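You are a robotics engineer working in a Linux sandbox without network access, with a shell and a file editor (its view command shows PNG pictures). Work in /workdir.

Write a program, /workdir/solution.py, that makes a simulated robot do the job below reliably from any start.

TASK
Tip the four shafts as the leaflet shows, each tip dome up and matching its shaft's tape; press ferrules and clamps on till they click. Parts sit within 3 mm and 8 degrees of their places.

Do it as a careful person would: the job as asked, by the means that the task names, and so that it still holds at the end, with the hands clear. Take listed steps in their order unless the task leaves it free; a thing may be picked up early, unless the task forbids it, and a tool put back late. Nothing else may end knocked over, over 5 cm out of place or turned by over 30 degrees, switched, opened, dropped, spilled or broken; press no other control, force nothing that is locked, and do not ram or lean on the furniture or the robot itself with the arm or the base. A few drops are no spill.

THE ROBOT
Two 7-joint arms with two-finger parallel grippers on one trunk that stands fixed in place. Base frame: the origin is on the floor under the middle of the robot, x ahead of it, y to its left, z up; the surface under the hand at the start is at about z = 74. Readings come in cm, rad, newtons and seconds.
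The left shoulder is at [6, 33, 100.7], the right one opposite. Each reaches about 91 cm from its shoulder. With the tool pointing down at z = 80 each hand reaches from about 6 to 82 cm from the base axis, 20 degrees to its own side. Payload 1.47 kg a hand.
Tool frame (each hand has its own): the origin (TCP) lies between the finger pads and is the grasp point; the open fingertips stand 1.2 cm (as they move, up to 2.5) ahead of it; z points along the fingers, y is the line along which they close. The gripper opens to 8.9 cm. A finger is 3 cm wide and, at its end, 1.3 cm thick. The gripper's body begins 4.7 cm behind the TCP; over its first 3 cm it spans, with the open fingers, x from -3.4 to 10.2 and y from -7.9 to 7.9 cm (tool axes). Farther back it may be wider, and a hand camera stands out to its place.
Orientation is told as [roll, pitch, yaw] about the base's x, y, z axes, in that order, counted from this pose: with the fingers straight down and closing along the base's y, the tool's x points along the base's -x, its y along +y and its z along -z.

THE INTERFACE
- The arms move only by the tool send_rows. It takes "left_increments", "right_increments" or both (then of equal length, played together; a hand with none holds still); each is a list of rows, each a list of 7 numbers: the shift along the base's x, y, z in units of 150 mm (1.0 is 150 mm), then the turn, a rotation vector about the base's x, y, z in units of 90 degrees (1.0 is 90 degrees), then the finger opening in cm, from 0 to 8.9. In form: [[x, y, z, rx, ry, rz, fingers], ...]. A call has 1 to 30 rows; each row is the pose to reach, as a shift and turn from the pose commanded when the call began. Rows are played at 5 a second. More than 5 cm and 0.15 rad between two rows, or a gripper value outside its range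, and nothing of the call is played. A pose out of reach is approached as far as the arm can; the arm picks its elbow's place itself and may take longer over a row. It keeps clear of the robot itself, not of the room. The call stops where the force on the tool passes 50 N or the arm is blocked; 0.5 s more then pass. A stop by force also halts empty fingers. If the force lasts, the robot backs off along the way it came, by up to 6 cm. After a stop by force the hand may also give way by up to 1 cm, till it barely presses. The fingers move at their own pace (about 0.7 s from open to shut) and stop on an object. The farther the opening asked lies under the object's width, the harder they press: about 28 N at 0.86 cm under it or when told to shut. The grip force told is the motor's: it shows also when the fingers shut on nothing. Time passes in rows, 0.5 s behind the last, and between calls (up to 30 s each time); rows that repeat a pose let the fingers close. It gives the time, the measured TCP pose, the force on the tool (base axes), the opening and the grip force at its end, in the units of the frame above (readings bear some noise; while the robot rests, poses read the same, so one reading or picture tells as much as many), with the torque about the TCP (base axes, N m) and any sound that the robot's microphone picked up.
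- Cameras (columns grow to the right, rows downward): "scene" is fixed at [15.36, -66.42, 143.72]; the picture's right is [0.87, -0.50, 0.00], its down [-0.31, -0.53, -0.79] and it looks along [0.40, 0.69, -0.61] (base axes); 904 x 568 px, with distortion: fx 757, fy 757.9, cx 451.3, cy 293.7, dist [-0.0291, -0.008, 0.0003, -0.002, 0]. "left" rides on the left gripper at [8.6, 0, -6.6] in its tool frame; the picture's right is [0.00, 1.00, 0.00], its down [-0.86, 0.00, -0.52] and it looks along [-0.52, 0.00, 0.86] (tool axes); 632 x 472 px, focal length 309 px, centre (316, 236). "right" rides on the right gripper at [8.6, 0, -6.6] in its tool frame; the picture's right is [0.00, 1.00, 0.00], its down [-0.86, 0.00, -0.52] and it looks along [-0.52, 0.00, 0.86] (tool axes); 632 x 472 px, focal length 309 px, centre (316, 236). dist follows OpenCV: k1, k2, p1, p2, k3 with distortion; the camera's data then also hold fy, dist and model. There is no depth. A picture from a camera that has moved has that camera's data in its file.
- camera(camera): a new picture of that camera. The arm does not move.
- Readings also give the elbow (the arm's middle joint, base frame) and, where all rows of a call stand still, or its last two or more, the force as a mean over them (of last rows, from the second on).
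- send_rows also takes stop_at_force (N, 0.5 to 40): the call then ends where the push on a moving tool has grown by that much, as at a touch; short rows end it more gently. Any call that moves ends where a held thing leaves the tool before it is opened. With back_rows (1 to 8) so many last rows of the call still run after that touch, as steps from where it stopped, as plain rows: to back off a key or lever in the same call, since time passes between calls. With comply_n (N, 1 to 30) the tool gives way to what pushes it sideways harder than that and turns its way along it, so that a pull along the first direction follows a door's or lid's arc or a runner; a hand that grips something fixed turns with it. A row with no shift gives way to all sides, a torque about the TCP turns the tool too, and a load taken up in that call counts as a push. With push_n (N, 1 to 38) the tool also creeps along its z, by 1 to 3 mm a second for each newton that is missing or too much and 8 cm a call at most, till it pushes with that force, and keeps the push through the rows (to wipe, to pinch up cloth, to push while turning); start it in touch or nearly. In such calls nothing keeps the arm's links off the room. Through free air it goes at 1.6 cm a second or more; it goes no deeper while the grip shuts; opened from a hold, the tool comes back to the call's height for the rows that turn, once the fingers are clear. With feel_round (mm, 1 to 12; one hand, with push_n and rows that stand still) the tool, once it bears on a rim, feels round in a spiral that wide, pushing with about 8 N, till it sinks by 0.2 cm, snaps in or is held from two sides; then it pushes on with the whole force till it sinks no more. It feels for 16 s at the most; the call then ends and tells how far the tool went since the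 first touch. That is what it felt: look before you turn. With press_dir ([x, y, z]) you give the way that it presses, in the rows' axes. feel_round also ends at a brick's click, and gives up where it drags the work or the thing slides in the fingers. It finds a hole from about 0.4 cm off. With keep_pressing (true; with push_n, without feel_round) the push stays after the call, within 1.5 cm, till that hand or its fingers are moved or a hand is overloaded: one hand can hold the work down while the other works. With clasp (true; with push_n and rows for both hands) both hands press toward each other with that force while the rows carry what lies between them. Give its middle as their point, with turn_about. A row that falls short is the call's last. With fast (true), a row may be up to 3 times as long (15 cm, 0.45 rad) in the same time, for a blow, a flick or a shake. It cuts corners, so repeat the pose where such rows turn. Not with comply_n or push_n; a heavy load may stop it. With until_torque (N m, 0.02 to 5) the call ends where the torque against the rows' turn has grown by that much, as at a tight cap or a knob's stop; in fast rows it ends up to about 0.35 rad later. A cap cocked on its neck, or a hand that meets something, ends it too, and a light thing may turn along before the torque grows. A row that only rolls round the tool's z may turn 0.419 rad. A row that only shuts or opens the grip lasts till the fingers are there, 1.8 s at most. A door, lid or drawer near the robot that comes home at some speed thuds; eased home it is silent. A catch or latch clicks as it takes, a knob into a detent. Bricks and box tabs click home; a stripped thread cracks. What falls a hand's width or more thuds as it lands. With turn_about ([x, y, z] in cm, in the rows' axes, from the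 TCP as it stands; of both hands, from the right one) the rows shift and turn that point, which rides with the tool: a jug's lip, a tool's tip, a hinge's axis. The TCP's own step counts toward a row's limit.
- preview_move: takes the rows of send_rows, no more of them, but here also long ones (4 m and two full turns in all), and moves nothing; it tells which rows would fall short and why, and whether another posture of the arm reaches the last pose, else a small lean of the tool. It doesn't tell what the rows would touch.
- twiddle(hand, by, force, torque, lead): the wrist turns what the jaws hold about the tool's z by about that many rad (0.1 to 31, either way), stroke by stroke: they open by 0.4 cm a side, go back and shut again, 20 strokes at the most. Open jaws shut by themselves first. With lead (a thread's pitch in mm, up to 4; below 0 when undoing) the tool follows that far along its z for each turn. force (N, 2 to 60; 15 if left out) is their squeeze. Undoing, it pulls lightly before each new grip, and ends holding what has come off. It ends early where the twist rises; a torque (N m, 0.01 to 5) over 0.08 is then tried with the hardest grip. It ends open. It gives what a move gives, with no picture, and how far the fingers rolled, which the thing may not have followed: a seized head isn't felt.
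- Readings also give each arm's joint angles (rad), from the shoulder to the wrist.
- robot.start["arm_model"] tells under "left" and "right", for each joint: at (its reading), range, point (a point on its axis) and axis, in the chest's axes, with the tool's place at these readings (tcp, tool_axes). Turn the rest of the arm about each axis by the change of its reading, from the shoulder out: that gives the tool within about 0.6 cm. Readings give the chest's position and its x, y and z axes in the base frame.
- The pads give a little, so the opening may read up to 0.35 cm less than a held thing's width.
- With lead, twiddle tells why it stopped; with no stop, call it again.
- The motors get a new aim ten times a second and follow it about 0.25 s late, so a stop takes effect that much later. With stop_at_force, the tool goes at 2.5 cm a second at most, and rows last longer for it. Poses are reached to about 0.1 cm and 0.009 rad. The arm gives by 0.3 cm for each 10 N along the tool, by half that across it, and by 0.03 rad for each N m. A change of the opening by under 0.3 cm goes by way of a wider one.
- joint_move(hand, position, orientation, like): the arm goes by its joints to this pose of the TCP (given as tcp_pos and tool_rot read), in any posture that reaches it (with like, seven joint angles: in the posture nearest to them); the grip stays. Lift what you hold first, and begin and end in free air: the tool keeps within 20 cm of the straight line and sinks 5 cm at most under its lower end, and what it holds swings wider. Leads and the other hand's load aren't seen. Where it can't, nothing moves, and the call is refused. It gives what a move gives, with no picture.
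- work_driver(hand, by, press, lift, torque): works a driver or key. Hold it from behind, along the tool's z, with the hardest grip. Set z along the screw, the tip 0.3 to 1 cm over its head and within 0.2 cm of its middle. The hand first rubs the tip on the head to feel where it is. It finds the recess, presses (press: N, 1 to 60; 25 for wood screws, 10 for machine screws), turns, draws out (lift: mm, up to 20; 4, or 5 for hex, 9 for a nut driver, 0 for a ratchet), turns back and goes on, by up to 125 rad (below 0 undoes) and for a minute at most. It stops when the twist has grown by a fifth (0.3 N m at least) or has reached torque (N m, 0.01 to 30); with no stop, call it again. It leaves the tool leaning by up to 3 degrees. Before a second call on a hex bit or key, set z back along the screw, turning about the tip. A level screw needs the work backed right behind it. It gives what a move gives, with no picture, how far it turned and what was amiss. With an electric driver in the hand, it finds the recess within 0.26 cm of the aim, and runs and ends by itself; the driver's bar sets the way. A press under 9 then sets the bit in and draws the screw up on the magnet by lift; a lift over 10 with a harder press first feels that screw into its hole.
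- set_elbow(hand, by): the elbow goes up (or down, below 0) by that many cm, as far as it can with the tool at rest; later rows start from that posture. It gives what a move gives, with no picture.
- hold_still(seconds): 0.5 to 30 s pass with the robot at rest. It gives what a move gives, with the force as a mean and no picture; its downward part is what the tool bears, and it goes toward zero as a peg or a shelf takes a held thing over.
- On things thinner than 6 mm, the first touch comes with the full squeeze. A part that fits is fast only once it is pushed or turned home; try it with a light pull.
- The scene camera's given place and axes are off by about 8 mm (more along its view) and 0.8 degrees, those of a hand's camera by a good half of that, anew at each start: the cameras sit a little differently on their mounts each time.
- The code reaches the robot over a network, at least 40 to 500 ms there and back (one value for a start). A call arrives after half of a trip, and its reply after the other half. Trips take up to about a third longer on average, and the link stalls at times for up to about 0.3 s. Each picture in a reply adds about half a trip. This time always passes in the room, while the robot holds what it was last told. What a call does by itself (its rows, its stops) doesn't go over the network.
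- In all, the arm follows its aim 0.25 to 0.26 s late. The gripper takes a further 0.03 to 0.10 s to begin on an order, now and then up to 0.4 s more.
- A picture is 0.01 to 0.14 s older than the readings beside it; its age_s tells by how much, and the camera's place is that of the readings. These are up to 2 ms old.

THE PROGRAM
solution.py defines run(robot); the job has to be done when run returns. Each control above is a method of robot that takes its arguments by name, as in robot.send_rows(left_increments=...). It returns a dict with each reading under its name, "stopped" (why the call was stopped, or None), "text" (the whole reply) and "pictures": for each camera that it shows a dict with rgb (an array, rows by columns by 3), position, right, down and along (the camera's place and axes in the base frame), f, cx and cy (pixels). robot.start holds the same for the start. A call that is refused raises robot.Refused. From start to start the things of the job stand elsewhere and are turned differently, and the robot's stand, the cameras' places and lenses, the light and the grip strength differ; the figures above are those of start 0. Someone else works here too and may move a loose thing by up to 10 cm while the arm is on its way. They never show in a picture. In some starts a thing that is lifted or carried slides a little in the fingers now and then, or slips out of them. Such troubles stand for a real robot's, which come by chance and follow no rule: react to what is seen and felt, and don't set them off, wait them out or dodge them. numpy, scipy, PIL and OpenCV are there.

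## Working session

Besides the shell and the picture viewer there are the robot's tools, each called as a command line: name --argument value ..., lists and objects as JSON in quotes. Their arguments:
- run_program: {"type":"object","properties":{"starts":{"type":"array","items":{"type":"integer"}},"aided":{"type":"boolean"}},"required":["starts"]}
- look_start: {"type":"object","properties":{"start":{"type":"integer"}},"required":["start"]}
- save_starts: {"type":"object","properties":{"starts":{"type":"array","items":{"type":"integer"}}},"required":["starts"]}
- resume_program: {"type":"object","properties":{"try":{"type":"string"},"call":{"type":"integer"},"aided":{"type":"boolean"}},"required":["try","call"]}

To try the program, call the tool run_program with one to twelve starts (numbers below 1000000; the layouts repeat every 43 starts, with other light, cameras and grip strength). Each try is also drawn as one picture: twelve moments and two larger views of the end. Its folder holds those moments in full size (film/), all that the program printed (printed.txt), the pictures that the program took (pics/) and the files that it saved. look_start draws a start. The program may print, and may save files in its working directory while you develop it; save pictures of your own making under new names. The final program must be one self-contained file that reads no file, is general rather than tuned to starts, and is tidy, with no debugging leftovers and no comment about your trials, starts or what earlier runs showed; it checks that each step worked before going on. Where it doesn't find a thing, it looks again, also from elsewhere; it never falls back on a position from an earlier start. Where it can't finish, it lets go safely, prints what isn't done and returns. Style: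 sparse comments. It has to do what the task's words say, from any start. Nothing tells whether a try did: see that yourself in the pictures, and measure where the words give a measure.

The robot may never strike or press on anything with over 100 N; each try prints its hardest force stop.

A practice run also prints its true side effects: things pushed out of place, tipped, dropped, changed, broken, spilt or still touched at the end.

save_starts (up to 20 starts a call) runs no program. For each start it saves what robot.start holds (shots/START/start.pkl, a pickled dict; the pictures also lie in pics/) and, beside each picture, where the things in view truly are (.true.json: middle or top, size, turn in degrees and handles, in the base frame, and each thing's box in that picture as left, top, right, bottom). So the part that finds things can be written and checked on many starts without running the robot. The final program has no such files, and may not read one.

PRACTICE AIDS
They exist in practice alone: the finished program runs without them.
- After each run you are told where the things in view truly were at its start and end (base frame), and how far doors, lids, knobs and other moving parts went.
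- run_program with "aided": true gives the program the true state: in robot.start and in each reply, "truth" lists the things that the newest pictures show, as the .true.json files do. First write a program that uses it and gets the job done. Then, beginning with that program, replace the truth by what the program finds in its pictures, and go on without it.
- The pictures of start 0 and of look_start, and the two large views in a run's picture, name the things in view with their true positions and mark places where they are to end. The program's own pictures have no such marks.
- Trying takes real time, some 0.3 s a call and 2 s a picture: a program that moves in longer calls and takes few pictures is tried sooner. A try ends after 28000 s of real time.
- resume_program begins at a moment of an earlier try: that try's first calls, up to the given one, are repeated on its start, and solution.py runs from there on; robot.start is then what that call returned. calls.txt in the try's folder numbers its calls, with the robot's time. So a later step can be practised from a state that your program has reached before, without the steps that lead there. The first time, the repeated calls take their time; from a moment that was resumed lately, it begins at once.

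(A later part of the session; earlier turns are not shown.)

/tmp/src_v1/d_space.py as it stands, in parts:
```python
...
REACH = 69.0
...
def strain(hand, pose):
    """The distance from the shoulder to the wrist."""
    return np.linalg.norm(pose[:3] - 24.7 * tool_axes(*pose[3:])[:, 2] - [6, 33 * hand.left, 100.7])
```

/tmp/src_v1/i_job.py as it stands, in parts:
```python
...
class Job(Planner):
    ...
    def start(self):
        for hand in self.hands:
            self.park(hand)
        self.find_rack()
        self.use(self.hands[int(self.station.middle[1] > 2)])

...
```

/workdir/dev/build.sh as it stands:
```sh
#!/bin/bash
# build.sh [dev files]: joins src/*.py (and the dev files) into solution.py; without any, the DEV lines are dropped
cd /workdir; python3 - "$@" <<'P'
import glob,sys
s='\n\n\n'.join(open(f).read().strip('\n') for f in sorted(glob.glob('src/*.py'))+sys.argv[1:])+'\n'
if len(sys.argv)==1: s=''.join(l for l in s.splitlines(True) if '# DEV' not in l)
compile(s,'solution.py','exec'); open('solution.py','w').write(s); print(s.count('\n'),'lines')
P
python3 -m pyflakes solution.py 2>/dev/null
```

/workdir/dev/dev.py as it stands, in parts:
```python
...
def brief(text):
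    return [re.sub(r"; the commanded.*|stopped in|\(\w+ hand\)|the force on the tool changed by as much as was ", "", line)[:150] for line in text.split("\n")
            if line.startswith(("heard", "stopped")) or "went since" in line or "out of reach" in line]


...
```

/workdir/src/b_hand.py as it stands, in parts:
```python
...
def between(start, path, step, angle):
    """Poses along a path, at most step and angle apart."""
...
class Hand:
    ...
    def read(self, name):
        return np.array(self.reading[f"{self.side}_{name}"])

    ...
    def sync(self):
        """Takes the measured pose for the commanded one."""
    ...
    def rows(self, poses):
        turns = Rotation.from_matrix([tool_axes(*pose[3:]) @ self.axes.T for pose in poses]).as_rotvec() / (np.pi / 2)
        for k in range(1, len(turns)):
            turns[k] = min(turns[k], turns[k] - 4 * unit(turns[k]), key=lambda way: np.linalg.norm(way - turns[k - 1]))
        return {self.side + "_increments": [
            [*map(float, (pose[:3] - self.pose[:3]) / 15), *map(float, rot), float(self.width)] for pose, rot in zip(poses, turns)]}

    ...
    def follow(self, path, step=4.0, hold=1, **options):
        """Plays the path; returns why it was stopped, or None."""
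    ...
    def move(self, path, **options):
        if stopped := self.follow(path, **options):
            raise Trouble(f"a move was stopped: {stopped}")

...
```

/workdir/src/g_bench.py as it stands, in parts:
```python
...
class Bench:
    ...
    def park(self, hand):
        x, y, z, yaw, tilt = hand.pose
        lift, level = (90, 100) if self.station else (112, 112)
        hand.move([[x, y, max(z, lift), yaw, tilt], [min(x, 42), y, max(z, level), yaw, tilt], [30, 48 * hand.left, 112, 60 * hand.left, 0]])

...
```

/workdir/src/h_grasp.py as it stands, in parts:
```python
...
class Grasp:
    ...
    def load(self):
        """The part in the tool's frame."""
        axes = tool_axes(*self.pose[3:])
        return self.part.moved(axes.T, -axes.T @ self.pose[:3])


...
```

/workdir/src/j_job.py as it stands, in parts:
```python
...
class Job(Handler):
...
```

View /workdir/runs/015_start4/film.png

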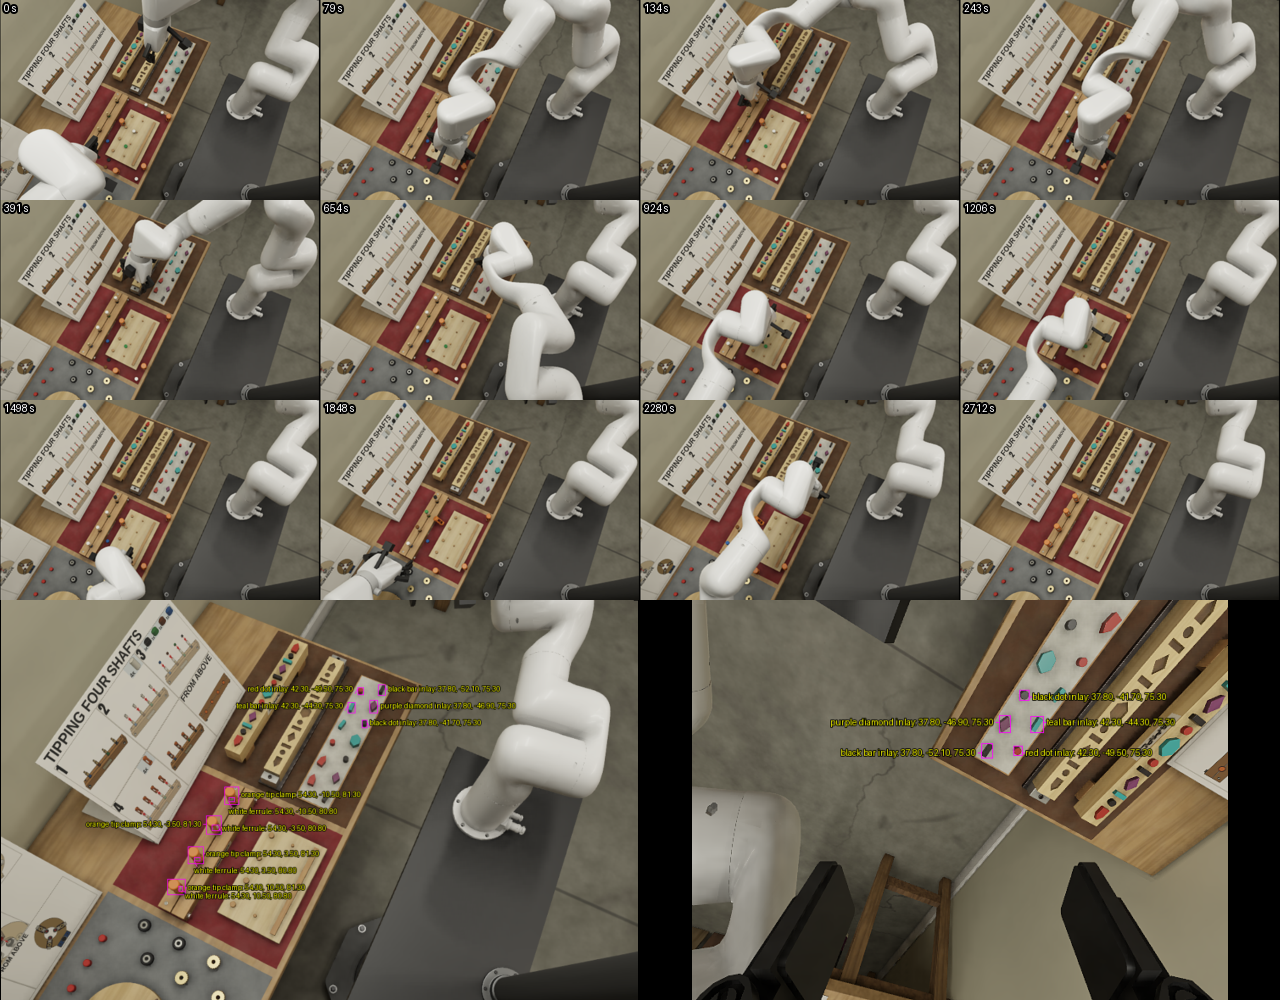

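```bash
cd /workdir; grep '^    \[pic' runs/015_start4/log.txt | awk 'NR<130' | cut -c1-150; python3 - <<'P'
import pickle,glob
f=glob.glob('/workdir/shots/*/start.pkl')[0]
s=pickle.load(open(f,'rb')); 
import pprint; pprint.pprint(s['arm_model'],width=200)
P
```

```text
    [pic 0] [ 37.99 -12.   106.68   0.    -5.  ] [1.691, -0.487, -0.897, 2.004, -0.311, 1.52, -2.251]
    [pic 1] [ 40.6   0.  103.4   0.    0. ] [1.843, 0.002, -1.082, 1.85, 0.005, 1.288, -2.384]
    [pic 2] [ 40.64   6.91 106.01 -25.   -10.  ] [1.614, 0.393, -1.063, 1.468, 0.483, 1.581, -2.161]
    [pic 3] [ 37.99 -12.   106.68   0.    -5.  ] [1.733, -0.501, -0.923, 1.991, -0.323, 1.531, -2.231]
    [pic 4] [ 40.6   0.  103.4   0.    0. ] [1.96, -0.017, -1.192, 1.857, -0.019, 1.288, -2.367]
    [pic 5] [ 40.64   6.91 106.01 -25.   -10.  ] [1.646, 0.419, -1.119, 1.466, 0.52, 1.592, -2.182]
    [pic 6] [ 36.2  -17.45  88.4  -90.   -40.5 ] [1.213, -0.801, -1.192, 2.819, -0.052, 0.585, -1.405]
    [pic 7] [ 52.2  -17.45  88.4  -90.   -40.5 ] [1.901, -0.728, -1.738, 2.257, -0.016, 0.668, -1.475]
    [pic 8] [ 52.2   -9.08  88.88 -90.   -31.5 ] [2.22, -0.572, -1.827, 2.192, -0.047, 0.609, -1.239]
    [pic 9] [ 36.2   -9.08  88.88 -90.   -31.5 ] [1.508, -0.595, -1.087, 2.738, -0.056, 0.456, -1.091]
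    [pic 10] [ 36.2   -0.62  89.61 -90.   -22.5 ] [1.813, -0.274, -1.084, 2.512, 0.117, 0.499, -0.953]
    [pic 11] [ 52.2   -0.62  89.61 -90.   -22.5 ] [2.73, -0.464, -2.138, 2.009, -0.066, 0.674, -1.019]
    [pic 12] [ 52.2    7.98  90.57 -90.   -13.5 ] [3.047, -0.675, -2.173, 1.665, -0.459, 0.93, -0.606]
    [pic 13] [ 36.2    7.98  90.57 -90.   -13.5 ] [2.707, -0.401, -1.756, 2.175, -0.377, 0.728, -0.41]
    [pic 14] [ 43.02 -16.21  82.69 -90.    20.  ] [2.576, -0.401, -1.96, 2.248, -0.74, 1.11, -0.476]
    [pic 15] [  41.96  -14.93   83.98 -195.     10.  ] [2.477, -0.147, -2.053, 2.337, -0.024, 0.869, 0.71]
    [pic 16] [ 44.11 -15.21  83.98   0.    10.  ] [1.997, -0.606, -1.524, 2.461, -1.021, 0.826, -1.937]
    [pic 17] [ 43.03 -15.12  83.38 -80.     0.  ] [2.103, -0.353, -1.648, 2.412, -0.518, 0.773, -0.908]
    [pic 18] [ 43.03 -15.12  78.96 -80.     0.  ] [2.354, -0.422, -1.936, 2.421, -0.661, 0.675, -0.81]
    [pic 19] [ 54.28 -10.63  85.75  -0.06   0.  ] [2.525, -0.813, -1.859, 1.881, -0.866, 1.154, -2.143]
    [pic 20] [ 42.21  -3.39  83.67 -75.    20.  ] [2.965, -0.63, -2.0, 1.993, -0.881, 1.299, -0.44]
    [pic 21] [  40.99   -2.68   83.67 -165.     20.  ] [2.88, -0.716, -2.053, 1.871, -0.464, 1.278, 0.77]
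    [pic 22] [  41.7    -1.46   83.67 -255.     20.  ] [2.684, -0.349, -2.056, 2.318, 0.052, 0.548, 1.85]
    [pic 23] [  41.96   -2.49   83.38 -180.      0.  ] [2.786, -0.44, -2.039, 2.182, -0.534, 0.834, 1.089]
    [pic 24] [  41.96   -2.49   79.96 -180.      0.  ] [2.836, -0.531, -2.105, 2.189, -0.656, 0.787, 1.169]
    [pic 25] [54.28 -3.62 85.77 -0.06  0.  ] [2.684, -1.091, -1.71, 1.724, -1.112, 1.374, -1.951]
    [pic 26] [ 36.27 -17.33  88.4  -90.   -40.49] [1.363, -1.246, -1.431, 2.77, -0.78, 0.775, -0.876]
    [pic 27] [ 52.27 -17.34  88.4  -90.   -40.51] [1.848, -1.232, -1.609, 2.213, -0.733, 0.845, -0.972]
    [pic 28] [ 52.28  -8.97  88.88 -90.   -31.51] [2.124, -1.045, -1.644, 2.142, -0.763, 0.789, -0.744]
    [pic 29] [ 36.28  -8.96  88.88 -90.   -31.49] [1.737, -0.99, -1.372, 2.674, -0.822, 0.635, -0.534]
    [pic 30] [ 36.3   -0.49  89.61 -90.   -22.49] [2.136, -0.744, -1.412, 2.466, -0.74, 0.654, -0.333]
    [pic 31] [ 52.3   -0.51  89.61 -90.   -22.51] [2.487, -0.871, -1.768, 1.958, -0.709, 0.833, -0.597]
    [pic 32] [ 52.31   8.09  90.57 -90.   -13.51] [2.913, -0.857, -1.927, 1.641, -0.73, 1.033, -0.457]
    [pic 33] [ 36.31   8.1   90.58 -90.   -13.49] [2.655, -0.637, -1.641, 2.15, -0.688, 0.84, -0.194]
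    [pic 34] [ 35.28 -15.93  82.78 -90.    20.  ] [2.227, -0.492, -1.506, 2.454, -0.806, 1.178, -0.274]
    [pic 35] [  34.23  -14.65   84.07 -195.     10.  ] [1.705, -0.387, -1.203, 2.571, -0.318, 0.867, 1.038]
    [pic 36] [ 36.34 -14.65  84.07  15.    10.  ] [1.881, -1.023, -1.318, 2.663, -1.264, 1.124, -1.953]
    [pic 37] [ 35.23 -15.    83.38   0.     0.  ] [1.953, -0.984, -1.377, 2.574, -1.08, 1.178, -1.792]
    [pic 38] [ 35.23 -15.    78.96   0.     0.  ] [2.033, -0.958, -1.552, 2.592, -1.201, 1.066, -1.745]
    [pic 39] [54.3   3.4  85.74 -0.06  0.  ] [2.953, -1.045, -1.862, 1.522, -1.014, 1.344, -1.95]
    [pic 40] [ 50.12 -18.89  85.54   0.    20.  ] [1.932, -0.813, -1.536, 2.412, -1.367, 0.911, -1.871]
    [pic 41] [ 49.12 -19.88  85.54 -90.    20.  ] [2.426, -0.588, -1.852, 2.086, -0.897, 1.288, -0.539]
    [pic 42] [  48.12  -18.89   85.54 -180.     20.  ] [2.473, -0.583, -2.061, 1.937, -0.382, 1.279, 0.6]
    [pic 43] [ 49.18 -18.22  83.68 -90.71  15.  ] [2.424, -0.642, -1.861, 2.101, -0.911, 1.206, -0.506]
    [pic 44] [ 49.18 -18.22  81.7  -90.71  15.  ] [2.454, -0.672, -1.904, 2.11, -0.949, 1.18, -0.48]
    [pic 45] [ 36.27 -17.33  88.4  -90.   -40.49] [1.363, -1.229, -1.428, 2.772, -0.764, 0.761, -0.881]
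    [pic 46] [ 52.27 -17.34  88.4  -90.   -40.51] [1.855, -1.201, -1.618, 2.213, -0.7, 0.827, -0.986]
    [pic 47] [ 52.28  -8.97  88.88 -90.   -31.51] [2.129, -1.038, -1.648, 2.138, -0.747, 0.785, -0.757]
    [pic 48] [ 36.28  -8.96  88.88 -90.   -31.49] [1.733, -0.976, -1.374, 2.679, -0.805, 0.621, -0.553]
    [pic 49] [ 36.3   -0.49  89.61 -90.   -22.49] [2.142, -0.723, -1.414, 2.47, -0.723, 0.641, -0.342]
    [pic 50] [ 52.3   -0.51  89.61 -90.   -22.51] [2.498, -0.857, -1.777, 1.951, -0.691, 0.833, -0.606]
    [pic 51] [ 52.31   8.09  90.57 -90.   -13.51] [2.927, -0.848, -1.939, 1.632, -0.717, 1.04, -0.466]
    [pic 52] [ 36.31   8.1   90.58 -90.   -13.49] [2.662, -0.627, -1.651, 2.145, -0.675, 0.838, -0.206]
    [pic 53] [ 50.16 -19.2   85.6  -15.    20.  ] [1.998, -0.826, -1.524, 2.372, -1.365, 1.045, -1.59]
    [pic 54] [  48.94  -19.91   85.6  -105.     20.  ] [2.443, -0.663, -1.843, 2.016, -0.867, 1.389, -0.307]
    [pic 55] [  48.24  -18.68   85.6  -195.     20.  ] [2.381, -0.593, -1.997, 1.974, -0.351, 1.222, 0.827]
    [pic 56] [  49.36  -17.91   85.36 -285.     20.  ] [2.15, -0.159, -1.904, 2.409, 0.304, 0.538, 1.812]
    [pic 57] [  48.43  -19.56   85.51 -150.     20.  ] [2.473, -0.679, -1.948, 1.904, -0.62, 1.408, 0.276]
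    [pic 58] [ 36.27 -17.33  88.4  -90.   -40.49] [1.384, -1.319, -1.457, 2.761, -0.867, 0.815, -0.817]
    [pic 59] [ 52.27 -17.34  88.4  -90.   -40.51] [1.854, -1.309, -1.593, 2.203, -0.815, 0.883, -0.92]
    [pic 60] [ 52.28  -8.97  88.88 -90.   -31.51] [2.122, -1.136, -1.611, 2.135, -0.862, 0.845, -0.681]
    [pic 61] [ 36.28  -8.96  88.88 -90.   -31.49] [1.752, -1.094, -1.388, 2.669, -0.932, 0.71, -0.459]
    [pic 62] [ 36.3   -0.49  89.61 -90.   -22.49] [2.159, -0.84, -1.415, 2.461, -0.862, 0.717, -0.241]
    [pic 63] [ 52.3   -0.51  89.61 -90.   -22.51] [2.468, -0.949, -1.71, 1.95, -0.808, 0.888, -0.532]
    [pic 64] [ 52.31   8.09  90.57 -90.   -13.51] [2.892, -0.915, -1.862, 1.632, -0.806, 1.082, -0.417]
    [pic 65] [ 36.31   8.1   90.58 -90.   -13.49] [2.662, -0.738, -1.611, 2.124, -0.799, 0.908, -0.124]
    [pic 66] [ 38.26 -26.99  88.25 -90.   -45.  ] [1.182, -1.529, -1.494, 2.621, -0.813, 1.117, -1.063]
    [pic 67] [ 54.26 -27.01  88.25 -90.   -45.  ] [1.709, -1.48, -1.55, 2.068, -0.792, 1.112, -1.107]
    [pic 68] [ 54.28 -12.19  88.77 -90.   -33.13] [2.079, -1.257, -1.587, 2.075, -0.911, 0.937, -0.74]
    [pic 69] [ 38.28 -12.17  88.77 -90.   -33.11] [1.696, -1.232, -1.421, 2.63, -0.986, 0.824, -0.534]
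    [pic 70] [ 38.3    2.74  89.77 -90.   -20.87] [2.361, -0.901, -1.506, 2.302, -0.939, 0.815, -0.176]
    [pic 71] [ 54.3    2.73  89.77 -90.   -20.89] [2.625, -1.031, -1.737, 1.784, -0.888, 0.984, -0.483]
    [pic 72] [ 49.22  12.53  90.49 -90.   -14.2 ] [2.972, -0.97, -1.822, 1.616, -0.888, 1.093, -0.3]
    [pic 73] [ 36.38  14.85  90.78 -90.   -11.78] [2.969, -0.838, -1.735, 1.888, -0.878, 1.028, -0.037]
    [pic 74] [ 52.15 -19.2   85.24 -15.    20.  ] [2.063, -1.0, -1.532, 2.304, -1.47, 1.196, -1.593]
    [pic 75] [  50.93  -19.91   85.24 -105.     20.  ] [2.45, -0.838, -1.782, 1.93, -1.004, 1.51, -0.265]
    [pic 76] [  50.22  -18.69   85.24 -195.     20.  ] [2.367, -0.775, -1.915, 1.878, -0.518, 1.307, 0.93]
    [pic 77] [  50.13  -19.43   85.53 -150.     20.  ] [2.47, -0.834, -1.866, 1.817, -0.752, 1.511, 0.344]
    [pic 78] [ 51.49 -19.77  85.54 -60.    20.  ] [2.271, -0.885, -1.614, 2.14, -1.265, 1.401, -0.876]
    [pic 79] [ 37.99  12.   106.68   0.    -5.  ] [0.737, -0.269, -0.157, 2.014, 0.005, 1.466, -2.564]
    [pic 80] [ 40.6   0.  103.4   0.    0. ] [0.805, 0.002, -0.044, 1.843, 0.002, 1.299, -2.384]
    [pic 81] [ 40.64  -6.91 106.01  25.   -10.  ] [0.808, 0.232, -0.03, 1.48, 0.173, 1.494, -1.946]
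    [pic 82] [ 36.31  17.18  88.4   90.   -40.51] [0.581, -0.375, -0.449, 2.758, 0.805, 0.787, -2.023]
    [pic 83] [ 52.31  17.17  88.4   90.   -40.49] [0.574, 0.211, -0.531, 2.171, 1.0, 1.037, -2.168]
    [pic 84] [ 52.3    8.8   88.88  90.   -31.49] [0.731, 0.204, -0.435, 2.128, 0.866, 0.846, -1.862]
    [pic 85] [ 36.3    8.81  88.88  90.   -31.51] [0.838, -0.311, -0.335, 2.693, 0.726, 0.583, -1.653]
    [pic 86] [ 36.28   0.35  89.61  90.   -22.51] [0.866, -0.127, -0.122, 2.485, 0.518, 0.574, -1.241]
    [pic 87] [ 52.28   0.33  89.61  90.   -22.49] [0.705, 0.286, -0.206, 1.965, 0.583, 0.784, -1.459]
    [pic 88] [ 52.27  -8.27  90.58  90.   -13.49] [0.88, 0.463, -0.246, 1.66, 0.374, 0.913, -1.121]
    [pic 89] [ 36.27  -8.25  90.57  90.   -13.51] [1.063, 0.093, -0.171, 2.178, 0.251, 0.7, -0.86]
    [pic 90] [ 40.33  37.34  88.25  90.   -45.  ] [1.077, -0.274, -1.576, 2.412, 0.459, 1.15, -2.3]
    [pic 91] [ 56.33  37.32  88.25  90.   -45.  ] [1.894, -0.696, -2.107, 1.883, 0.187, 1.098, -1.943]
    [pic 92] [ 56.3   15.44  88.75  90.   -33.47] [2.295, -0.511, -2.051, 2.068, 0.199, 0.724, -1.557]
    [pic 93] [ 40.3   15.45  88.75  90.   -33.48] [1.246, -0.438, -1.019, 2.639, 0.339, 0.623, -1.595]
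    [pic 94] [ 40.28  -6.34  89.8   90.   -20.52] [1.532, 0.164, -0.766, 2.185, 0.609, 0.67, -1.237]
    [pic 95] [ 56.28  -6.35  89.81  90.   -20.51] [1.131, 0.621, -0.714, 1.595, 0.845, 1.023, -1.47]
    [pic 96] [ 48.02 -23.52  90.77 120.   -11.93] [1.415, 0.881, -0.824, 1.211, 0.721, 1.112, -0.463]
    [pic 97] [ 36.73 -29.98  90.76 120.   -11.98] [1.632, 0.871, -0.834, 1.241, 0.684, 1.086, -0.257]
    [pic 98] [ 36.17 -18.55  85.14 120.     0.  ] [1.712, 0.747, -0.874, 1.593, 0.623, 1.105, -0.372]
    [pic 99] [ 37.59 -19.37  85.14   0.     0.  ] [1.415, 0.651, -0.497, 1.552, 0.342, 1.028, -2.316]
    [pic 100] [ 37.12 -18.55  85.14  60.     0.  ] [1.571, 0.681, -0.695, 1.592, 0.485, 1.049, -1.361]
    [pic 101] [ 36.31  17.18  88.4   90.   -40.51] [1.124, -0.637, -1.033, 2.806, 0.293, 0.59, -1.656]
    [pic 102] [ 52.31  17.17  88.4   90.   -40.49] [2.018, -0.515, -1.855, 2.238, 0.333, 0.691, -1.728]
    [pic 103] [ 52.3    8.8   88.88  90.   -31.49] [2.368, -0.442, -1.979, 2.171, 0.211, 0.614, -1.424]
    [pic 104] [ 36.3    8.81  88.88  90.   -31.51] [1.382, -0.461, -0.911, 2.721, 0.291, 0.466, -1.344]
    [pic 105] [ 36.28   0.35  89.61  90.   -22.51] [1.497, -0.173, -0.757, 2.496, 0.344, 0.532, -1.119]
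    [pic 106] [ 52.28   0.33  89.61  90.   -22.49] [1.267, 0.401, -0.845, 1.941, 0.852, 0.922, -1.62]
    [pic 107] [ 52.27  -8.27  90.58  90.   -13.49] [1.319, 0.602, -0.82, 1.63, 0.731, 1.051, -1.316]
    [pic 108] [ 36.27  -8.25  90.57  90.   -13.51] [1.831, 0.162, -0.962, 2.162, 0.422, 0.747, -0.976]
    [pic 109] [32.68 14.71 82.79 90.   20.  ] [1.761, -0.124, -1.019, 2.532, -0.431, 0.972, -0.517]
    [pic 110] [ 31.63  13.43  84.08 195.    10.  ] [1.452, -0.307, -0.89, 2.635, -0.14, 0.824, 0.958]
    [pic 111] [ 33.74  13.43  84.08 -15.    10.  ] [1.772, -0.752, -1.203, 2.733, -1.082, 0.881, -1.988]
    [pic 112] [32.59 13.71 83.38 80.    0.  ] [1.662, -0.466, -1.086, 2.691, -0.606, 0.777, -0.667]
    [pic 113] [32.59 13.71 78.96 80.    0.  ] [1.848, -0.286, -1.309, 2.726, -0.545, 0.559, -0.726]
    [pic 114] [54.28 10.37 85.77 -0.06  0.  ] [2.538, -0.785, -1.878, 1.885, -0.834, 1.131, -2.162]
    [pic 115] [47.16 12.02 83.39  0.   10.  ] [2.278, -0.595, -1.738, 2.321, -1.011, 0.819, -1.923]
    [pic 116] [ 45.3   12.79  83.39 135.    10.  ] [2.683, -0.405, -2.129, 2.135, -0.459, 1.014, 0.04]
    [pic 117] [ 45.52  11.07  83.39 240.    10.  ] [2.69, -0.253, -2.234, 2.278, -0.04, 0.723, 1.515]
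    [pic 118] [46.02 13.12 83.4  90.    0.  ] [2.314, -0.506, -1.81, 2.271, -0.668, 0.859, -0.628]
    [pic 119] [46.02 13.12 77.78 90.    0.  ] [2.48, -0.602, -2.021, 2.274, -0.827, 0.763, -0.532]
    [pic 120] [ 36.31  17.18  88.4   90.   -40.51] [1.384, -1.251, -1.435, 2.761, -0.803, 0.777, -0.852]
    [pic 121] [ 52.31  17.17  88.4   90.   -40.49] [1.868, -1.23, -1.609, 2.199, -0.737, 0.85, -0.963]
    [pic 122] [ 52.3    8.8   88.88  90.   -31.49] [2.142, -1.065, -1.644, 2.129, -0.787, 0.803, -0.731]
    [pic 123] [ 36.3    8.81  88.88  90.   -31.51] [1.738, -1.009, -1.372, 2.67, -0.84, 0.656, -0.529]
    [pic 124] [ 36.28   0.35  89.61  90.   -22.51] [2.149, -0.757, -1.417, 2.459, -0.761, 0.67, -0.321]
    [pic 125] [ 52.28   0.33  89.61  90.   -22.49] [2.503, -0.885, -1.768, 1.944, -0.728, 0.848, -0.585]
    [pic 126] [ 52.27  -8.27  90.58  90.   -13.49] [2.915, -0.867, -1.918, 1.634, -0.744, 1.051, -0.457]
    [pic 127] [ 36.27  -8.25  90.57  90.   -13.51] [2.665, -0.654, -1.644, 2.142, -0.709, 0.852, -0.187]
    [pic 128] [43.44  0.91 83.06 90.   20.  ] [3.056, -0.787, -2.016, 1.805, -0.885, 1.435, -0.213]Traceback (most recent call last):
  File "<stdin>", line 4, in <module>
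KeyError: 'arm_model'
```

```bash
cd /workdir; ls shots | head -50 | tr '\n' ' '; python3 - <<'P'
import pickle,glob,pprint
f=sorted(glob.glob('/workdir/shots/*/start.pkl'))[0]
s=pickle.load(open(f,'rb')); print(s.keys())
print(s['text'][:3000])
P
grep -rl arm_model runs/*/printed.txt runs/*/*.txt 2>/dev/null | head; grep -rn "arm_model" dev | head; ls dev
```

```text
0 1 10 11 12 13 14 15 16 17 18 19 2 20 21 22 23 24 25 26 27 28 29 3 4 5 6 7 8 9 dict_keys(['stopped', 'text', 't', 'left_tcp_pos', 'left_tool_rot', 'left_force', 'left_wrist_torque', 'left_width', 'left_gripper_force', 'left_joint angles', 'left_elbow', 'right_tcp_pos', 'right_tool_rot', 'right_force', 'right_wrist_torque', 'right_width', 'right_gripper_force', 'right_joint angles', 'right_elbow', 'chest position', 'chest axes', 'pictures'])
t: 0.0
left_tcp_pos: [41.86, 19.69, 102.06]
left_tool_rot: [0.001, -0.001, -0.001]
left_force: [0.1, 0.1, -0.1]
left_wrist_torque: [-0.01, 0.01, 0.03]
left_width: 8.89
left_gripper_force: 0.1
left_joint angles: [0.668, -0.339, -0.274, 2.211, -0.094, 1.257, -2.704]
left_elbow: [2.74, 37.17, 130.05]
right_tcp_pos: [36.73, -13.38, 111.21]
right_tool_rot: [0.001, 0.0, 0.001]
right_force: [0.9, -0.7, -0.2]
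right_wrist_torque: [0.01, 0.02, 0.01]
right_width: 8.89
right_gripper_force: 0.0
right_joint angles: [1.005, -0.398, -0.339, 1.99, -0.129, 1.529, -2.445]
right_elbow: [3.74, -39.63, 129.61]
chest position: [-0.06, 0.01, 100.71]
chest axes: [[1.0, -0.0004, 0.0], [0.0004, 1.0, 0.0], [0.0, 0.0, 1.0]]
runs/003_start0/printed.txt
runs/003_start0/printed.txt
dev/lib0.py:10:        m=robot.start.get('arm_model')
ba.py
build.sh
collect.py
crops.py
dev.py
exp1.py
exp2.py
geo.py
kin.py
lib0.py
load.py
meas.py
mont.py
ortho.py
sub.py
```

```bash
cd /workdir; grep -v '^    \[pic' runs/015_start4/log.txt | grep -v '^   [a-z]' | sed 's/right hand would fall short//; s/left hand would fall short//; s/(1 is at the shoulder)//' | cut -c1-170 | sed -n 261,330p; head -c 1500 runs/015_start4/calls.txt; ls runs/015_start4
```

```text
  set down True [ 0.02  0.02 -0.1   0.    0.  ]
===== 1 1 1551.7
  top votes green [0.9  0.45 0.01] []
inspect 3 green [44.06  0.03 75.73] [0.9  0.45 0.01] 89 0.59 False <green [44.0, 0.0, 75.7] 90>
  colour green 1.0
plan move False 0.97 [43.16 -0.42 78.02 26.44 -5.  ] [-1.2  0.   2.2] gap 0.35 0 [ 37.21  14.33  76.97 180.    -5.  ] [36.21 14.33 74.67] [-1.  0.  0.]
  intruder 0.0
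hover [ 0.03 -0.05  0.  ] 0.44 [0.17 0.03 0.07] <green [44.0, 0.0, 75.7] 90>
  grip 1.27 20.0 [ 0.5  1.  -1.3] -0.03
  rows {'stop_at_force': 4} 1601.8 [37.27 14.4  76.86] [-0.2  0.7  0.8] [' row 9 : asked']
  set down True [-0.02  0.02 -0.11  0.    0.  ]
===== 1 1 1606.5
  top votes green [-1.    0.01  0.  ] []
inspect 3 green [36.27 14.53 74.76] [-1.    0.01  0.  ] 90 0.47 False <green [36.1, 14.4, 74.7] 90>
  colour green 1.0
plan move True 0.64 [34.98 14.54 76.85 -0.49  5.  ] [-1.1  0.   2.2] gap 0.15 -64.73 [ 42.05  -0.08  77.65 180.   -59.73] [43.39 -0.08 75.34] [0. 0. 1.]
  intruder 0.0
hover [-0.08  0.02  0.  ] 0.41 [ 0.05  0.02 -0.03] <green [36.1, 14.4, 74.7] 90>
  grip 1.33 19.4 [-0.3 -0.4 -0.3] 0.05
  rows {'stop_at_force': 4} 1653.4 [42.1   0.02 77.59] [-0.6 -0.4  1. ] [' row 9 : asked']
  set down True [-0.   -0.04 -0.06  0.    0.  ]
===== 1 1 1657.8
  top votes green [-0.01 -0.02  1.  ] [2.71]
inspect 3 green [43.19 -0.02 75.38] [-0.01 -0.02  1.  ] 1 0.62 True <green [43.1, 0.0, 75.4] 0>
  colour green 1.0
plan 0.25 [43.19 -0.02 77.75 90.    0.  ] [0.   0.   2.41] 2.85
  intruder 0.0
hover [-0.03 -0.08  0.  ] 0.52 [ 0.16 -0.01 -0.03] <green [43.1, 0.0, 75.4] 0>
  grip 1.27 23.0 [-0.4 -0.4 -1.1] 0.14
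  load green [0.01 0.01 0.02 2.76] 0.37
  shafts [ 0.18  0.14 -0.12] 0.46
aim [ 0.07  0.02 -1.23] [54.36 -3.6  84.55] <green [54.4, -3.6, 83.3] 2> [54.42 -3.48 83.2 ]
  load green [0.02 0.01 0.01 2.93] 0.37
  shafts [ 0.19  0.12 -0.03] 0.46
aim [-0.01  0.03 -0.72] [54.35 -3.57 84.53] <green [54.4, -3.6, 82.8] 2> [54.51 -3.5  82.78]
  rows {'stop_at_force': 3} 1702.9 [54.4  -3.62 84.54] [-0.5 -0.1 -0.6] [' row 6 : asked']
  shafts [ 0.14  0.06 -0.15] 0.44
  tip on shaft [-0.    0.01  0.  ] 0.48 <green [54.3, -3.5, 82.1] 0>
  colour green 1.0
===== 1 2 1728.1
  top votes brown [ 0.01  0.   -1.  ] [-3.44]
inspect 3 brown [46.72 15.79 74.36] [-0.01 -0.    1.  ] 0 0.49 True <brown [46.6, 15.7, 74.4] 0>
  colour brown 1.0
plan 0.15 [46.72 15.79 76.75 90.    0.  ] [0.   0.   2.41] 2.85
  intruder 0.0
hover [ 0.15 -0.11  0.  ] 0.44 [ 0.24 -0.01 -0.1 ] <brown [46.6, 15.7, 74.4] 0>
  grip 1.27 20.2 [-0.9 -0.1 -0.2] -0.11
  load brown [-0.14  0.   -0.01  0.51] 0.38
  shafts [ 0.12  0.16 -0.1 ] 0.47
aim [-0.05  0.12 -1.38] [54.23  3.53 84.41] <brown [54.3, 3.4, 83.6] 0> [54.47  3.45 83.37]
  load brown [ 0.43 -0.05  0.04  0.26] 0.32
  shafts [ 0.1   0.11 -0.15] 0.46
aim [ 0.46 -0.01 -0.62] [54.69  3.52 84.49] <brown [54.4, 3.5, 82.8] 0> [53.93  3.52 82.56]
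  rows {'stop_at_force': 3} 1773.5 [54.55  3.54 84.38] [ 0.4 -0.3  0.6] [' row 8 : asked']
  shafts [ 0.27  0.14 -0.11] 0.46
  tip on shaft [-0.02 -0.02  0.  ] 0.53 <brown [54.3, 3.5, 82.1] 0>
  colour brown 1.0
===== 1 3 1798.9
  top votes blue [ 0.04  0.   -1.  ] [-8.47]
inspect 3 blue [50.27  5.58 74.45] [-0.04 -0.    1.  ] 2 0.56 True <blue [50.2, 5.6, 74.4] 0>
  colour blue 1.0
plan 0.11 [36.3   0.1  77.74 89.81  0.  ] [0.   0.   2.39] 2.7
  intruder 0.0
slide [-1.8  0.   0. ] 1.13 [ 0.2  0.8 -0.2]
stock ['black', 'green', 'brown', 'blue'] 11.0 [39.73  0.07 74.   -0.53] 0 missing [] 
===== 1 3 1864.0
  top votes blue [0.03 0.01 1.  ] [8.97]
inspect 3 blue [50.26  5.63 74.45] [0.03 0.01 1.  ] 2 0.54 True <blue [50.2, 5.6, 74.4] 0>
  colour blue 1.0
plan 1.42 [49.16  5.63 76.75  0.    0.  ] [-1.1   0.    2.41] 2.85
1 3.2 s send_rows
2 6.5 s send_rows
3 9.5 s send_rows
4 9.7 s camera
5 11.6 s send_rows
6 11.8 s camera
7 13.7 s send_rows
8 13.8 s camera
9 21.6 s send_rows
10 21.8 s camera
11 23.7 s send_rows
12 24.0 s camera
13 25.9 s send_rows
14 26.1 s camera
15 26.3 s preview_move
16 30.8 s send_rows
17 30.9 s camera
18 31.1 s preview_move
19 33.4 s send_rows
20 33.5 s camera
21 33.8 s preview_move
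22 35.8 s send_rows
23 36.0 s camera
24 36.2 s preview_move
25 38.5 s send_rows
26 38.6 s camera
27 38.8 s preview_move
28 40.9 s send_rows
29 41.0 s camera
30 41.3 s preview_move
31 43.7 s send_rows
32 43.9 s camera
33 44.1 s preview_move
34 46.2 s send_rows
35 46.3 s camera
36 46.6 s preview_move
37 48.8 s send_rows
38 49.0 s camera
39 79.2 s preview_move
40 82.3 s send_rows
41 82.4 s camera
42 82.8 s preview_move
43 87.4 s send_rows
44 87.6 s camera
45 88.0 s preview_move
46 93.5 s send_rows
47 95.7 s send_rows
48 95.8 s camera
49 98.4 s preview_move
50 99.2 s send_rows
51 100.7 s send_rows
52 100.8 s preview_move
53 104.7 s send_rows
54 104.8 s camera
55 105.8 s send_rows
56 108.3 s send_rows
57 108.4 s camera
58 109.6 s send_rows
59 111.2 s send_rows
60 112.5 s send_rows
61 113.8 s send_rows
62 114.0 s preview_move
63 118.0 s send_rows
64 118.2 s camera
65 120.2 s send_rows
66 121.8 s send_rows
67 126.7 s send_rows
68 128.1 s send_rows
69 129.8 s send_rows
70 131.0 s send_rows
71 132.3 s send_rows
72 133.8 s send_rows
73 133.9 s preview_move
74 137.8 s send_rows
75 137.9 s camera
76 138calls.txt
film
film.png
kept.pkl
log.txt
pics
printed.txt
solution.py
```

```bash
cd /workdir; cat dev/kin.py; grep -n arm_model -A3 runs/003_start0/printed.txt | cut -c1-2500
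```

```text
import numpy as np,re,ast
from scipy.spatial.transform import Rotation as Rot
np.set_printoptions(suppress=True,precision=2,linewidth=200)
M=ast.literal_eval(open('/workdir/runs/003_start0/printed.txt').read().split('\n')[1])
R0=np.diag([-1.,1,-1])
def toolR(yaw=0,tilt=0): return Rot.from_euler('z',yaw,degrees=True).as_matrix()@Rot.from_euler('y',-tilt,degrees=True).as_matrix()@R0
def rot(a,t):
    K=np.array([[0,-a[2],a[1]],[a[2],0,-a[0]],[-a[1],a[0],0]]); return np.eye(3)+np.sin(t)*K+(1-np.cos(t))*K@K
def fk(side,q):
    m=M[side]; R=np.eye(3); t=np.array([0,0,100.7]); P=[];A=[]
    for p,a,q0,qi in zip(m['point'],m['axis'],m['at'],q):
        p=np.array(p);a=np.array(a)/np.linalg.norm(a); P.append(R@p+t);A.append(R@a); r=rot(a,qi-q0); t=t+R@(p-r@p); R=R@r
    return R@m['tcp']+t,R@np.array(m['tool_axes']).T,np.array(P),np.array(A)
def ik(side,p,R,q):
    lo,hi=np.array(M[side]['range']).T; q=np.array(q,float)
    for it in range(80):
        x,Rx,P,A=fk(side,q); e=np.r_[p-x,30*Rot.from_matrix(R@Rx.T).as_rotvec()]
        if np.linalg.norm(e)<.02: return q
        J=np.r_[np.cross(A,x-P).T,30*A.T]; d=J.T@np.linalg.solve(J@J.T+4*np.eye(6),e); q=np.clip(q+d*min(1,.4/abs(d).max()),lo,hi)
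if __name__=='__main__':
    for s in M: print(s,fk(s,np.zeros(7)))
    d=np.array([.707,-.707,0]); P=np.array([38,2,100.]); rng=np.random.default_rng(0)
    for dist in (8,25):
        R=toolR(135,-85); p=P-dist*d-R@[8.6,0,-6.6]; print(p)
        for k in range(12):
            q=ik('left',p,R,np.array([0,-.3,0,1.5,0,1,0])+rng.normal(size=7))
            if q is not None: print(q,fk('left',q)[2][[3,5]].ravel())
1:dict_keys(['stopped', 'text', 't', 'left_tcp_pos', 'left_tool_rot', 'left_force', 'left_wrist_torque', 'left_width', 'left_gripper_force', 'left_joint angles', 'left_elbow', 'right_tcp_pos', 'right_tool_rot', 'right_force', 'right_wrist_torque', 'right_width', 'right_gripper_force', 'right_joint angles', 'right_elbow', 'chest position', 'chest axes', 'truth', 'pictures', 'arm_model'])
2-{'left': {'at': [0.66881, -0.33772, -0.27419, 2.21186, -0.09442, 1.25699, -2.70352], 'range': [[-3.05433, 3.05433], [-2.02458, 2.05949], [-3.05433, 3.05433], [-0.05236, 3.15905], [-3.05433, 3.05433], [-1.65806, 3.10669], [-3.05433, 3.05433]], 'point': [[6.0, 33.0, 0.0], [6.0, 33.0, 0.0], [-1.62, 39.02, 27.64], [3.01, 37.18, 29.32], [34.97, 22.99, 26.09], [34.97, 22.99, 26.09], [41.85, 19.77, 16.39]], 'axis': [[0.0, 0.0, -1.0], [0.62, 0.7846, 0.0], [0.26, -0.2054, -0.9435], [0.3964, 0.9137, -0.0897], [-0.8612, 0.404, 0.3086], [0.4247, 0.9053, 0.0], [0.0, 0.0, 1.0]], 'slides': [False, False, False, False, False, False, False], 'tcp': [41.85, 19.77, 1.41], 'tool_axes': [[-1.0, 0.0005, 0.0], [0.0005, 1.0, 0.0], [0.0, 0.0, -1.0]]}, 'right': {'at': [1.00548, -0.39724, -0.33877, 1.9895, -0.12915, 1.52908, -2.44451], 'range': [[-3.05433, 3.05433], [-2.02458, 2.05949], [-3.05433, 3.05433], [-0.05236, 3.15905], [-3.05433, 3.05433], [-1.65806, 3.10669], [-3.05433, 3.05433]], 'point': [[6.0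, -33.0, 0.0], [6.0, -33.0, 0.0], [-0.07, -42.57, 27.02], [3.85, -39.65, 28.93], [30.98, -18.25, 35.19], [30.98, -18.25, 35.19], [36.81, -13.37, 25.49]], 'axis': [[0.0, 0.0, 1.0], [-0.8444, 0.5358, 0.0], [-0.2073, -0.3267, 0.9221], [-0.6323, 0.764, 0.1286], [0.7663, 0.6411, -0.0416], [-0.6417, 0.767, -0.0001], [0.0001, 0.0, -1.0]], 'slides': [False, False, False, False, False, False, False], 'tcp': [36.81, -13.38, 10.51], 'tool_axes': [[-1.0, 0.0005, -0.0001], [0.0005, 1.0, 0.0], [0.0001, 0.0, -1.0]]}}
3-['Refused', '__class__', '__delattr__', '__dict__', '__dir__', '__doc__', '__eq__', '__firstlineno__', '__format__', '__ge__', '__getattr__', '__getattribute__', '__getstate__', '__gt__', '__hash__', '__init__', '__init_subclass__', '__le__', '__lt__', '__module__', '__ne__', '__new__', '__reduce__', '__reduce_ex__', '__repr__', '__setattr__', '__sizeof__', '__static_attributes__', '__str__', '__subclasshook__', '__weakref__', '_answer', '_n', 'start']
4-go [ 35  45 105] -> [ 35.07  45.3  105.12] ang 0.33 F [0.0, 1.2, -0.8] w 8.89 0.1 None t 2.1 [] 
```

```bash
cd /workdir; cat > dev/exp3.py <<'P'
def run(robot):
    job = Job(robot)
    for hand in job.hands:
        job.park(hand)
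    for hand in job.hands[:1]:
      for flipped in (True, False):
        L = hand.left
        def q(): return np.array(hand.reading[hand.side + "_joint angles"])
        hand.move([[38, 14 * L, 108, 0, 0]])
        like = [-0.6, 0.7, 1.3, 1.9, -0.7, 1.3, -2.2] if flipped else [0.8, -0.3, -0.1, 2, 0, 1.4, -2.4]
        t = hand.reading["t"]
        hand.reading = robot.joint_move(hand=hand.side, position=[42, 8 * L, 108], orientation=[0, 0, 0], like=like)
        hand.sync()
        print("flip", flipped, hand.reading["t"] - t, q(), hand.pose, hand.read("elbow"), brief(hand.reading["text"]))
        r = np.random.default_rng(1)
        bad = 0
        for k in range(60):
            while True:
                pose = np.array([r.uniform(25, 58), L * r.uniform(-22, 24), r.uniform(90, 93), L * r.uniform(-30, 285), r.choice([0, 0, 20, 10, -20, -45])])
                if strain(hand, pose) < REACH: break
            text = robot.preview_move(**hand.rows(between(hand.pose, [pose], 60, 60)))["text"]
            if "short" in text:
                bad += 1
                print("  short", pose, round(strain(hand, pose)), text[text.find("("):][:150])
            else:
                s = hand.follow([pose], hold=0)
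                if k % 4 == 0 or s: print(pose, q(), hand.read("elbow"), s)
        print("bad", bad)
      job.park(hand)
P
dev/build.sh dev/dev.py dev/exp3.py
```

```text
1814 lines
```

run_program --starts '[13]' --aided true

```text
start 13: the program crashed; ended at 256 s after 130 calls; force stops 0; side effects: none; picture: runs/016_start13/film.png
truly, at the start (base frame, cm): blue cue tip middle [44.8, 7.2, 75.4], turned 32.0 degrees; brown cue tip middle [52.5, 0.2, 75.4], turned 107.0 degrees; green cue tip middle [52.2, 3.7, 75.4], turned 107.0 degrees; black cue tip middle [54.0, 7.1, 75.4], turned 0.0 degrees; white ferrule middle [41.4, 6.3, 74.9], turned 119.0 degrees; orange tip clamp middle [52.7, 14.1, 76.3], turned 96.0 degrees; white ferrule middle [69.6, 8.1, 74.9], turned -56.0 degrees; orange tip clamp middle [50.3, -5.3, 77.3], turned -31.0 degrees; white ferrule middle [68.6, 4.0, 74.9], turned 149.0 degrees; orange tip clamp middle [51.3, -15.1, 76.3], turned -50.0 degrees; white ferrule middle [48.1, -12.5, 74.6], turned -180.0 degrees; orange tip clamp middle [57.4, 14.5, 76.3], turned 112.0 degrees; black bar inlay middle [47.8, -20.9, 75.3], turned -6.0 degrees; purple diamond inlay middle [47.8, -26.1, 75.3], turned 96.0 degrees; red arrow inlay middle [52.3, -23.5, 75.3], turned -86.0 degrees; brass thumb nut middle [48.3, 24.5, 74.7], turned -90.0 degrees
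truly, at the end (base frame, cm): blue cue tip middle [44.8, 7.2, 75.4], turned 32.0 degrees; brown cue tip middle [52.5, 0.2, 75.4], turned 107.0 degrees; green cue tip middle [52.2, 3.7, 75.4], turned 107.0 degrees; black cue tip middle [54.0, 7.1, 75.4], turned 0.0 degrees; white ferrule middle [41.4, 6.3, 74.9], turned 119.0 degrees; orange tip clamp middle [52.7, 14.1, 76.3], turned 96.0 degrees; white ferrule middle [69.6, 8.1, 74.9], turned -56.0 degrees; orange tip clamp middle [50.3, -5.3, 77.3], turned -31.0 degrees; white ferrule middle [68.6, 4.0, 74.9], turned 149.0 degrees; orange tip clamp middle [51.3, -15.1, 76.3], turned -50.0 degrees; white ferrule middle [48.1, -12.5, 74.6], turned -180.0 degrees; orange tip clamp middle [57.4, 14.5, 76.3], turned 112.0 degrees; black bar inlay middle [47.8, -20.9, 75.3], turned -6.0 degrees; purple diamond inlay middle [47.8, -26.1, 75.3], turned 96.0 degrees; red arrow inlay middle [52.3, -23.5, 75.3], turned -86.0 degrees; black dot inlay middle [47.8, -31.3, 75.3], turned 86.0 degrees
 None
[ 29.21  11.76  91.69 -92.15 -20.  ] [ 0.64  0.    0.42  2.3   0.3   0.55 -0.71] [  8.56 -28.59 130.07] None
[  26.12   13.41   92.02 -149.73   10.  ] [ 0.79  1.1   1.06  0.86  2.4  -1.64 -2.15] [ 21.81 -10.48 111.98] None
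  short [48.67  9.29 90.4  15.51 20.  ] 54 (row 1: joint 5, 6 at its end (1 is at the shoulder); short by 5.8 cm and 0.716 rad; another posture of the arm reaches the last pose)
  short [  56.49  -14.64   92.01 -236.18   20.  ] 58 (row 1: joint 6 at its end (1 is at the shoulder); short by 0.7 cm and 0.017 rad; another posture of the arm reaches the last pose)
  short [ 25.75  16.57  91.08   0.52 -45.  ] 63 (row 4: joint 7 at its end (1 is at the shoulder); short by 1.1 cm and 0.314 rad; another posture of the arm reaches the last pose)
  short [ 44.78  10.02  90.79 -60.82  10.  ] 61 (row 3: joint 6, 7 at its end (1 is at the shoulder); short by 0.8 cm and 0.14 rad; another posture of the arm reaches the last pose)
  short [49.45 -7.93 91.82 19.28  0.  ] 53 (row 4: joint 6, 7 at its end (1 is at the shoulder); short by 3.8 cm and 1.012 rad; another posture of the arm reaches the last pose)
[  27.7    12.04   91.24 -115.92    0.  ] [ 0.53  1.06  1.34  1.31  2.12 -1.51 -2.5 ] [ 26.18 -15.33 114.02] None
  short [  54.19    7.43   90.06 -230.26  -20.  ] 65 (row 2: joint 6 at its end (1 is at the shoulder); short by 8.2 cm and 0.611 rad; another posture of the arm reaches the last pose)
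  short [ 28.07 -22.31  92.26 -76.42   0.  ] 29 (row 1: joint 6, 7 at its end (1 is at the shoulder); short by 0.7 cm and 0.017 rad; another posture of the arm reaches the last pose)
  short [ 27.71 -20.63  91.87  -6.76  20.  ] 24 (row 4: joint 6, 7 at its end (1 is at the shoulder); short by 6.4 cm and 1.065 rad; another posture of the arm reaches the last pose)
  short [47.12 -9.87 90.49 22.48 20.  ] 41 (row 3: joint 6, 7 at its end (1 is at the shoulder); short by 0.5 cm and 0.087 rad; another posture of the arm reaches the last pose)
bad 9
Traceback (most recent call last):
  File "solution.py", line 1794, in run
    hand.move([[38, 14 * L, 108, 0, 0]])
    ~~~~~~~~~^^^^^^^^^^^^^^^^^^^^^^^^^^^
  File "solution.py", line 336, in move
    raise Trouble(f"a move was stopped: {stopped}")
<run_path>.Trouble: a move was stopped: out of reach
```

```bash
cd /workdir; cut -c1-230 runs/016_start13/printed.txt | head -40
```

```text
flip True 3.5999999999999996 [-0.9   0.73  1.99  1.82 -0.65  1.64 -1.98] [ 42.08  -8.09 107.9    0.     0.  ] [ 21.01 -43.85 124.02] []
[  41.89  -21.72   90.43 -268.82    0.  ] [-2.11  0.31  2.44  2.47 -0.25  0.93  2.06] [  6.35 -39.12 130.07] None
[ 31.71   9.93  92.25 -58.33  20.  ] [ 0.3   0.52  1.05  1.75 -0.69  1.46 -0.57] [ 20.42 -23.9  124.83] None
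[26.31 -2.32 91.38 10.36 20.  ] [ 0.65 -0.47  0.47  2.69 -0.11  0.66 -2.15] [ -2.96 -36.35 129.01] None
[  40.57    9.39   90.02 -173.4   -45.  ] [ 0.07  0.3   1.04  2.2  -1.44  0.85  1.98] [ 16.66 -27.78 128.1 ] None
[  55.33  -16.03   92.66 -178.01  -20.  ] [-1.11  0.38  1.54  2.21 -0.78  0.72  0.88] [ 15.85 -40.57 127.86] None
[ 38.9   17.13  91.9  -89.83   0.  ] [ 0.18  0.83  1.19  1.5  -0.78  1.34 -0.14] [ 27.89 -24.34 119.16] None
[  38.89   -8.59   91.37 -154.75   20.  ] [-0.57  0.41  1.31  2.   -0.29  1.39  0.45] [ 19.68 -35.73 127.07] None
[  50.06   -5.46   92.75 -187.23   20.  ] [-0.34  0.72  1.11  1.56 -0.37  1.49  0.94] [ 27.15 -35.48 121.61] None
[  32.65  -16.7    91.17 -277.03   20.  ] [-2.1   0.79  2.45  2.83 -0.26  0.78  2.33] [ -0.08 -50.02 124.15] None
[  49.69    1.63   90.63 -255.08   20.  ] [-0.21  0.4   0.85  1.93  0.04  0.83  1.87] [ 20.76 -32.22 126.49] None
[ 29.21  11.76  91.69 -92.15 -20.  ] [ 0.64  0.    0.42  2.3   0.3   0.55 -0.71] [  8.56 -28.59 130.07] None
[  26.12   13.41   92.02 -149.73   10.  ] [ 0.79  1.1   1.06  0.86  2.4  -1.64 -2.15] [ 21.81 -10.48 111.98] None
  short [48.67  9.29 90.4  15.51 20.  ] 54 (row 1: joint 5, 6 at its end (1 is at the shoulder); short by 5.8 cm and 0.716 rad; another posture of the arm reaches the last pose)
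  short [  56.49  -14.64   92.01 -236.18   20.  ] 58 (row 1: joint 6 at its end (1 is at the shoulder); short by 0.7 cm and 0.017 rad; another posture of the arm reaches the last pose)
  short [ 25.75  16.57  91.08   0.52 -45.  ] 63 (row 4: joint 7 at its end (1 is at the shoulder); short by 1.1 cm and 0.314 rad; another posture of the arm reaches the last pose)
  short [ 44.78  10.02  90.79 -60.82  10.  ] 61 (row 3: joint 6, 7 at its end (1 is at the shoulder); short by 0.8 cm and 0.14 rad; another posture of the arm reaches the last pose)
  short [49.45 -7.93 91.82 19.28  0.  ] 53 (row 4: joint 6, 7 at its end (1 is at the shoulder); short by 3.8 cm and 1.012 rad; another posture of the arm reaches the last pose)
[  27.7    12.04   91.24 -115.92    0.  ] [ 0.53  1.06  1.34  1.31  2.12 -1.51 -2.5 ] [ 26.18 -15.33 114.02] None
  short [  54.19    7.43   90.06 -230.26  -20.  ] 65 (row 2: joint 6 at its end (1 is at the shoulder); short by 8.2 cm and 0.611 rad; another posture of the arm reaches the last pose)
  short [ 28.07 -22.31  92.26 -76.42   0.  ] 29 (row 1: joint 6, 7 at its end (1 is at the shoulder); short by 0.7 cm and 0.017 rad; another posture of the arm reaches the last pose)
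  short [ 27.71 -20.63  91.87  -6.76  20.  ] 24 (row 4: joint 6, 7 at its end (1 is at the shoulder); short by 6.4 cm and 1.065 rad; another posture of the arm reaches the last pose)
  short [47.12 -9.87 90.49 22.48 20.  ] 41 (row 3: joint 6, 7 at its end (1 is at the shoulder); short by 0.5 cm and 0.087 rad; another posture of the arm reaches the last pose)
bad 9
Traceback (most recent call last):
  File "solution.py", line 1794, in run
    hand.move([[38, 14 * L, 108, 0, 0]])
    ~~~~~~~~~^^^^^^^^^^^^^^^^^^^^^^^^^^^
  File "solution.py", line 336, in move
    raise Trouble(f"a move was stopped: {stopped}")
<run_path>.Trouble: a move was stopped: out of reach
```

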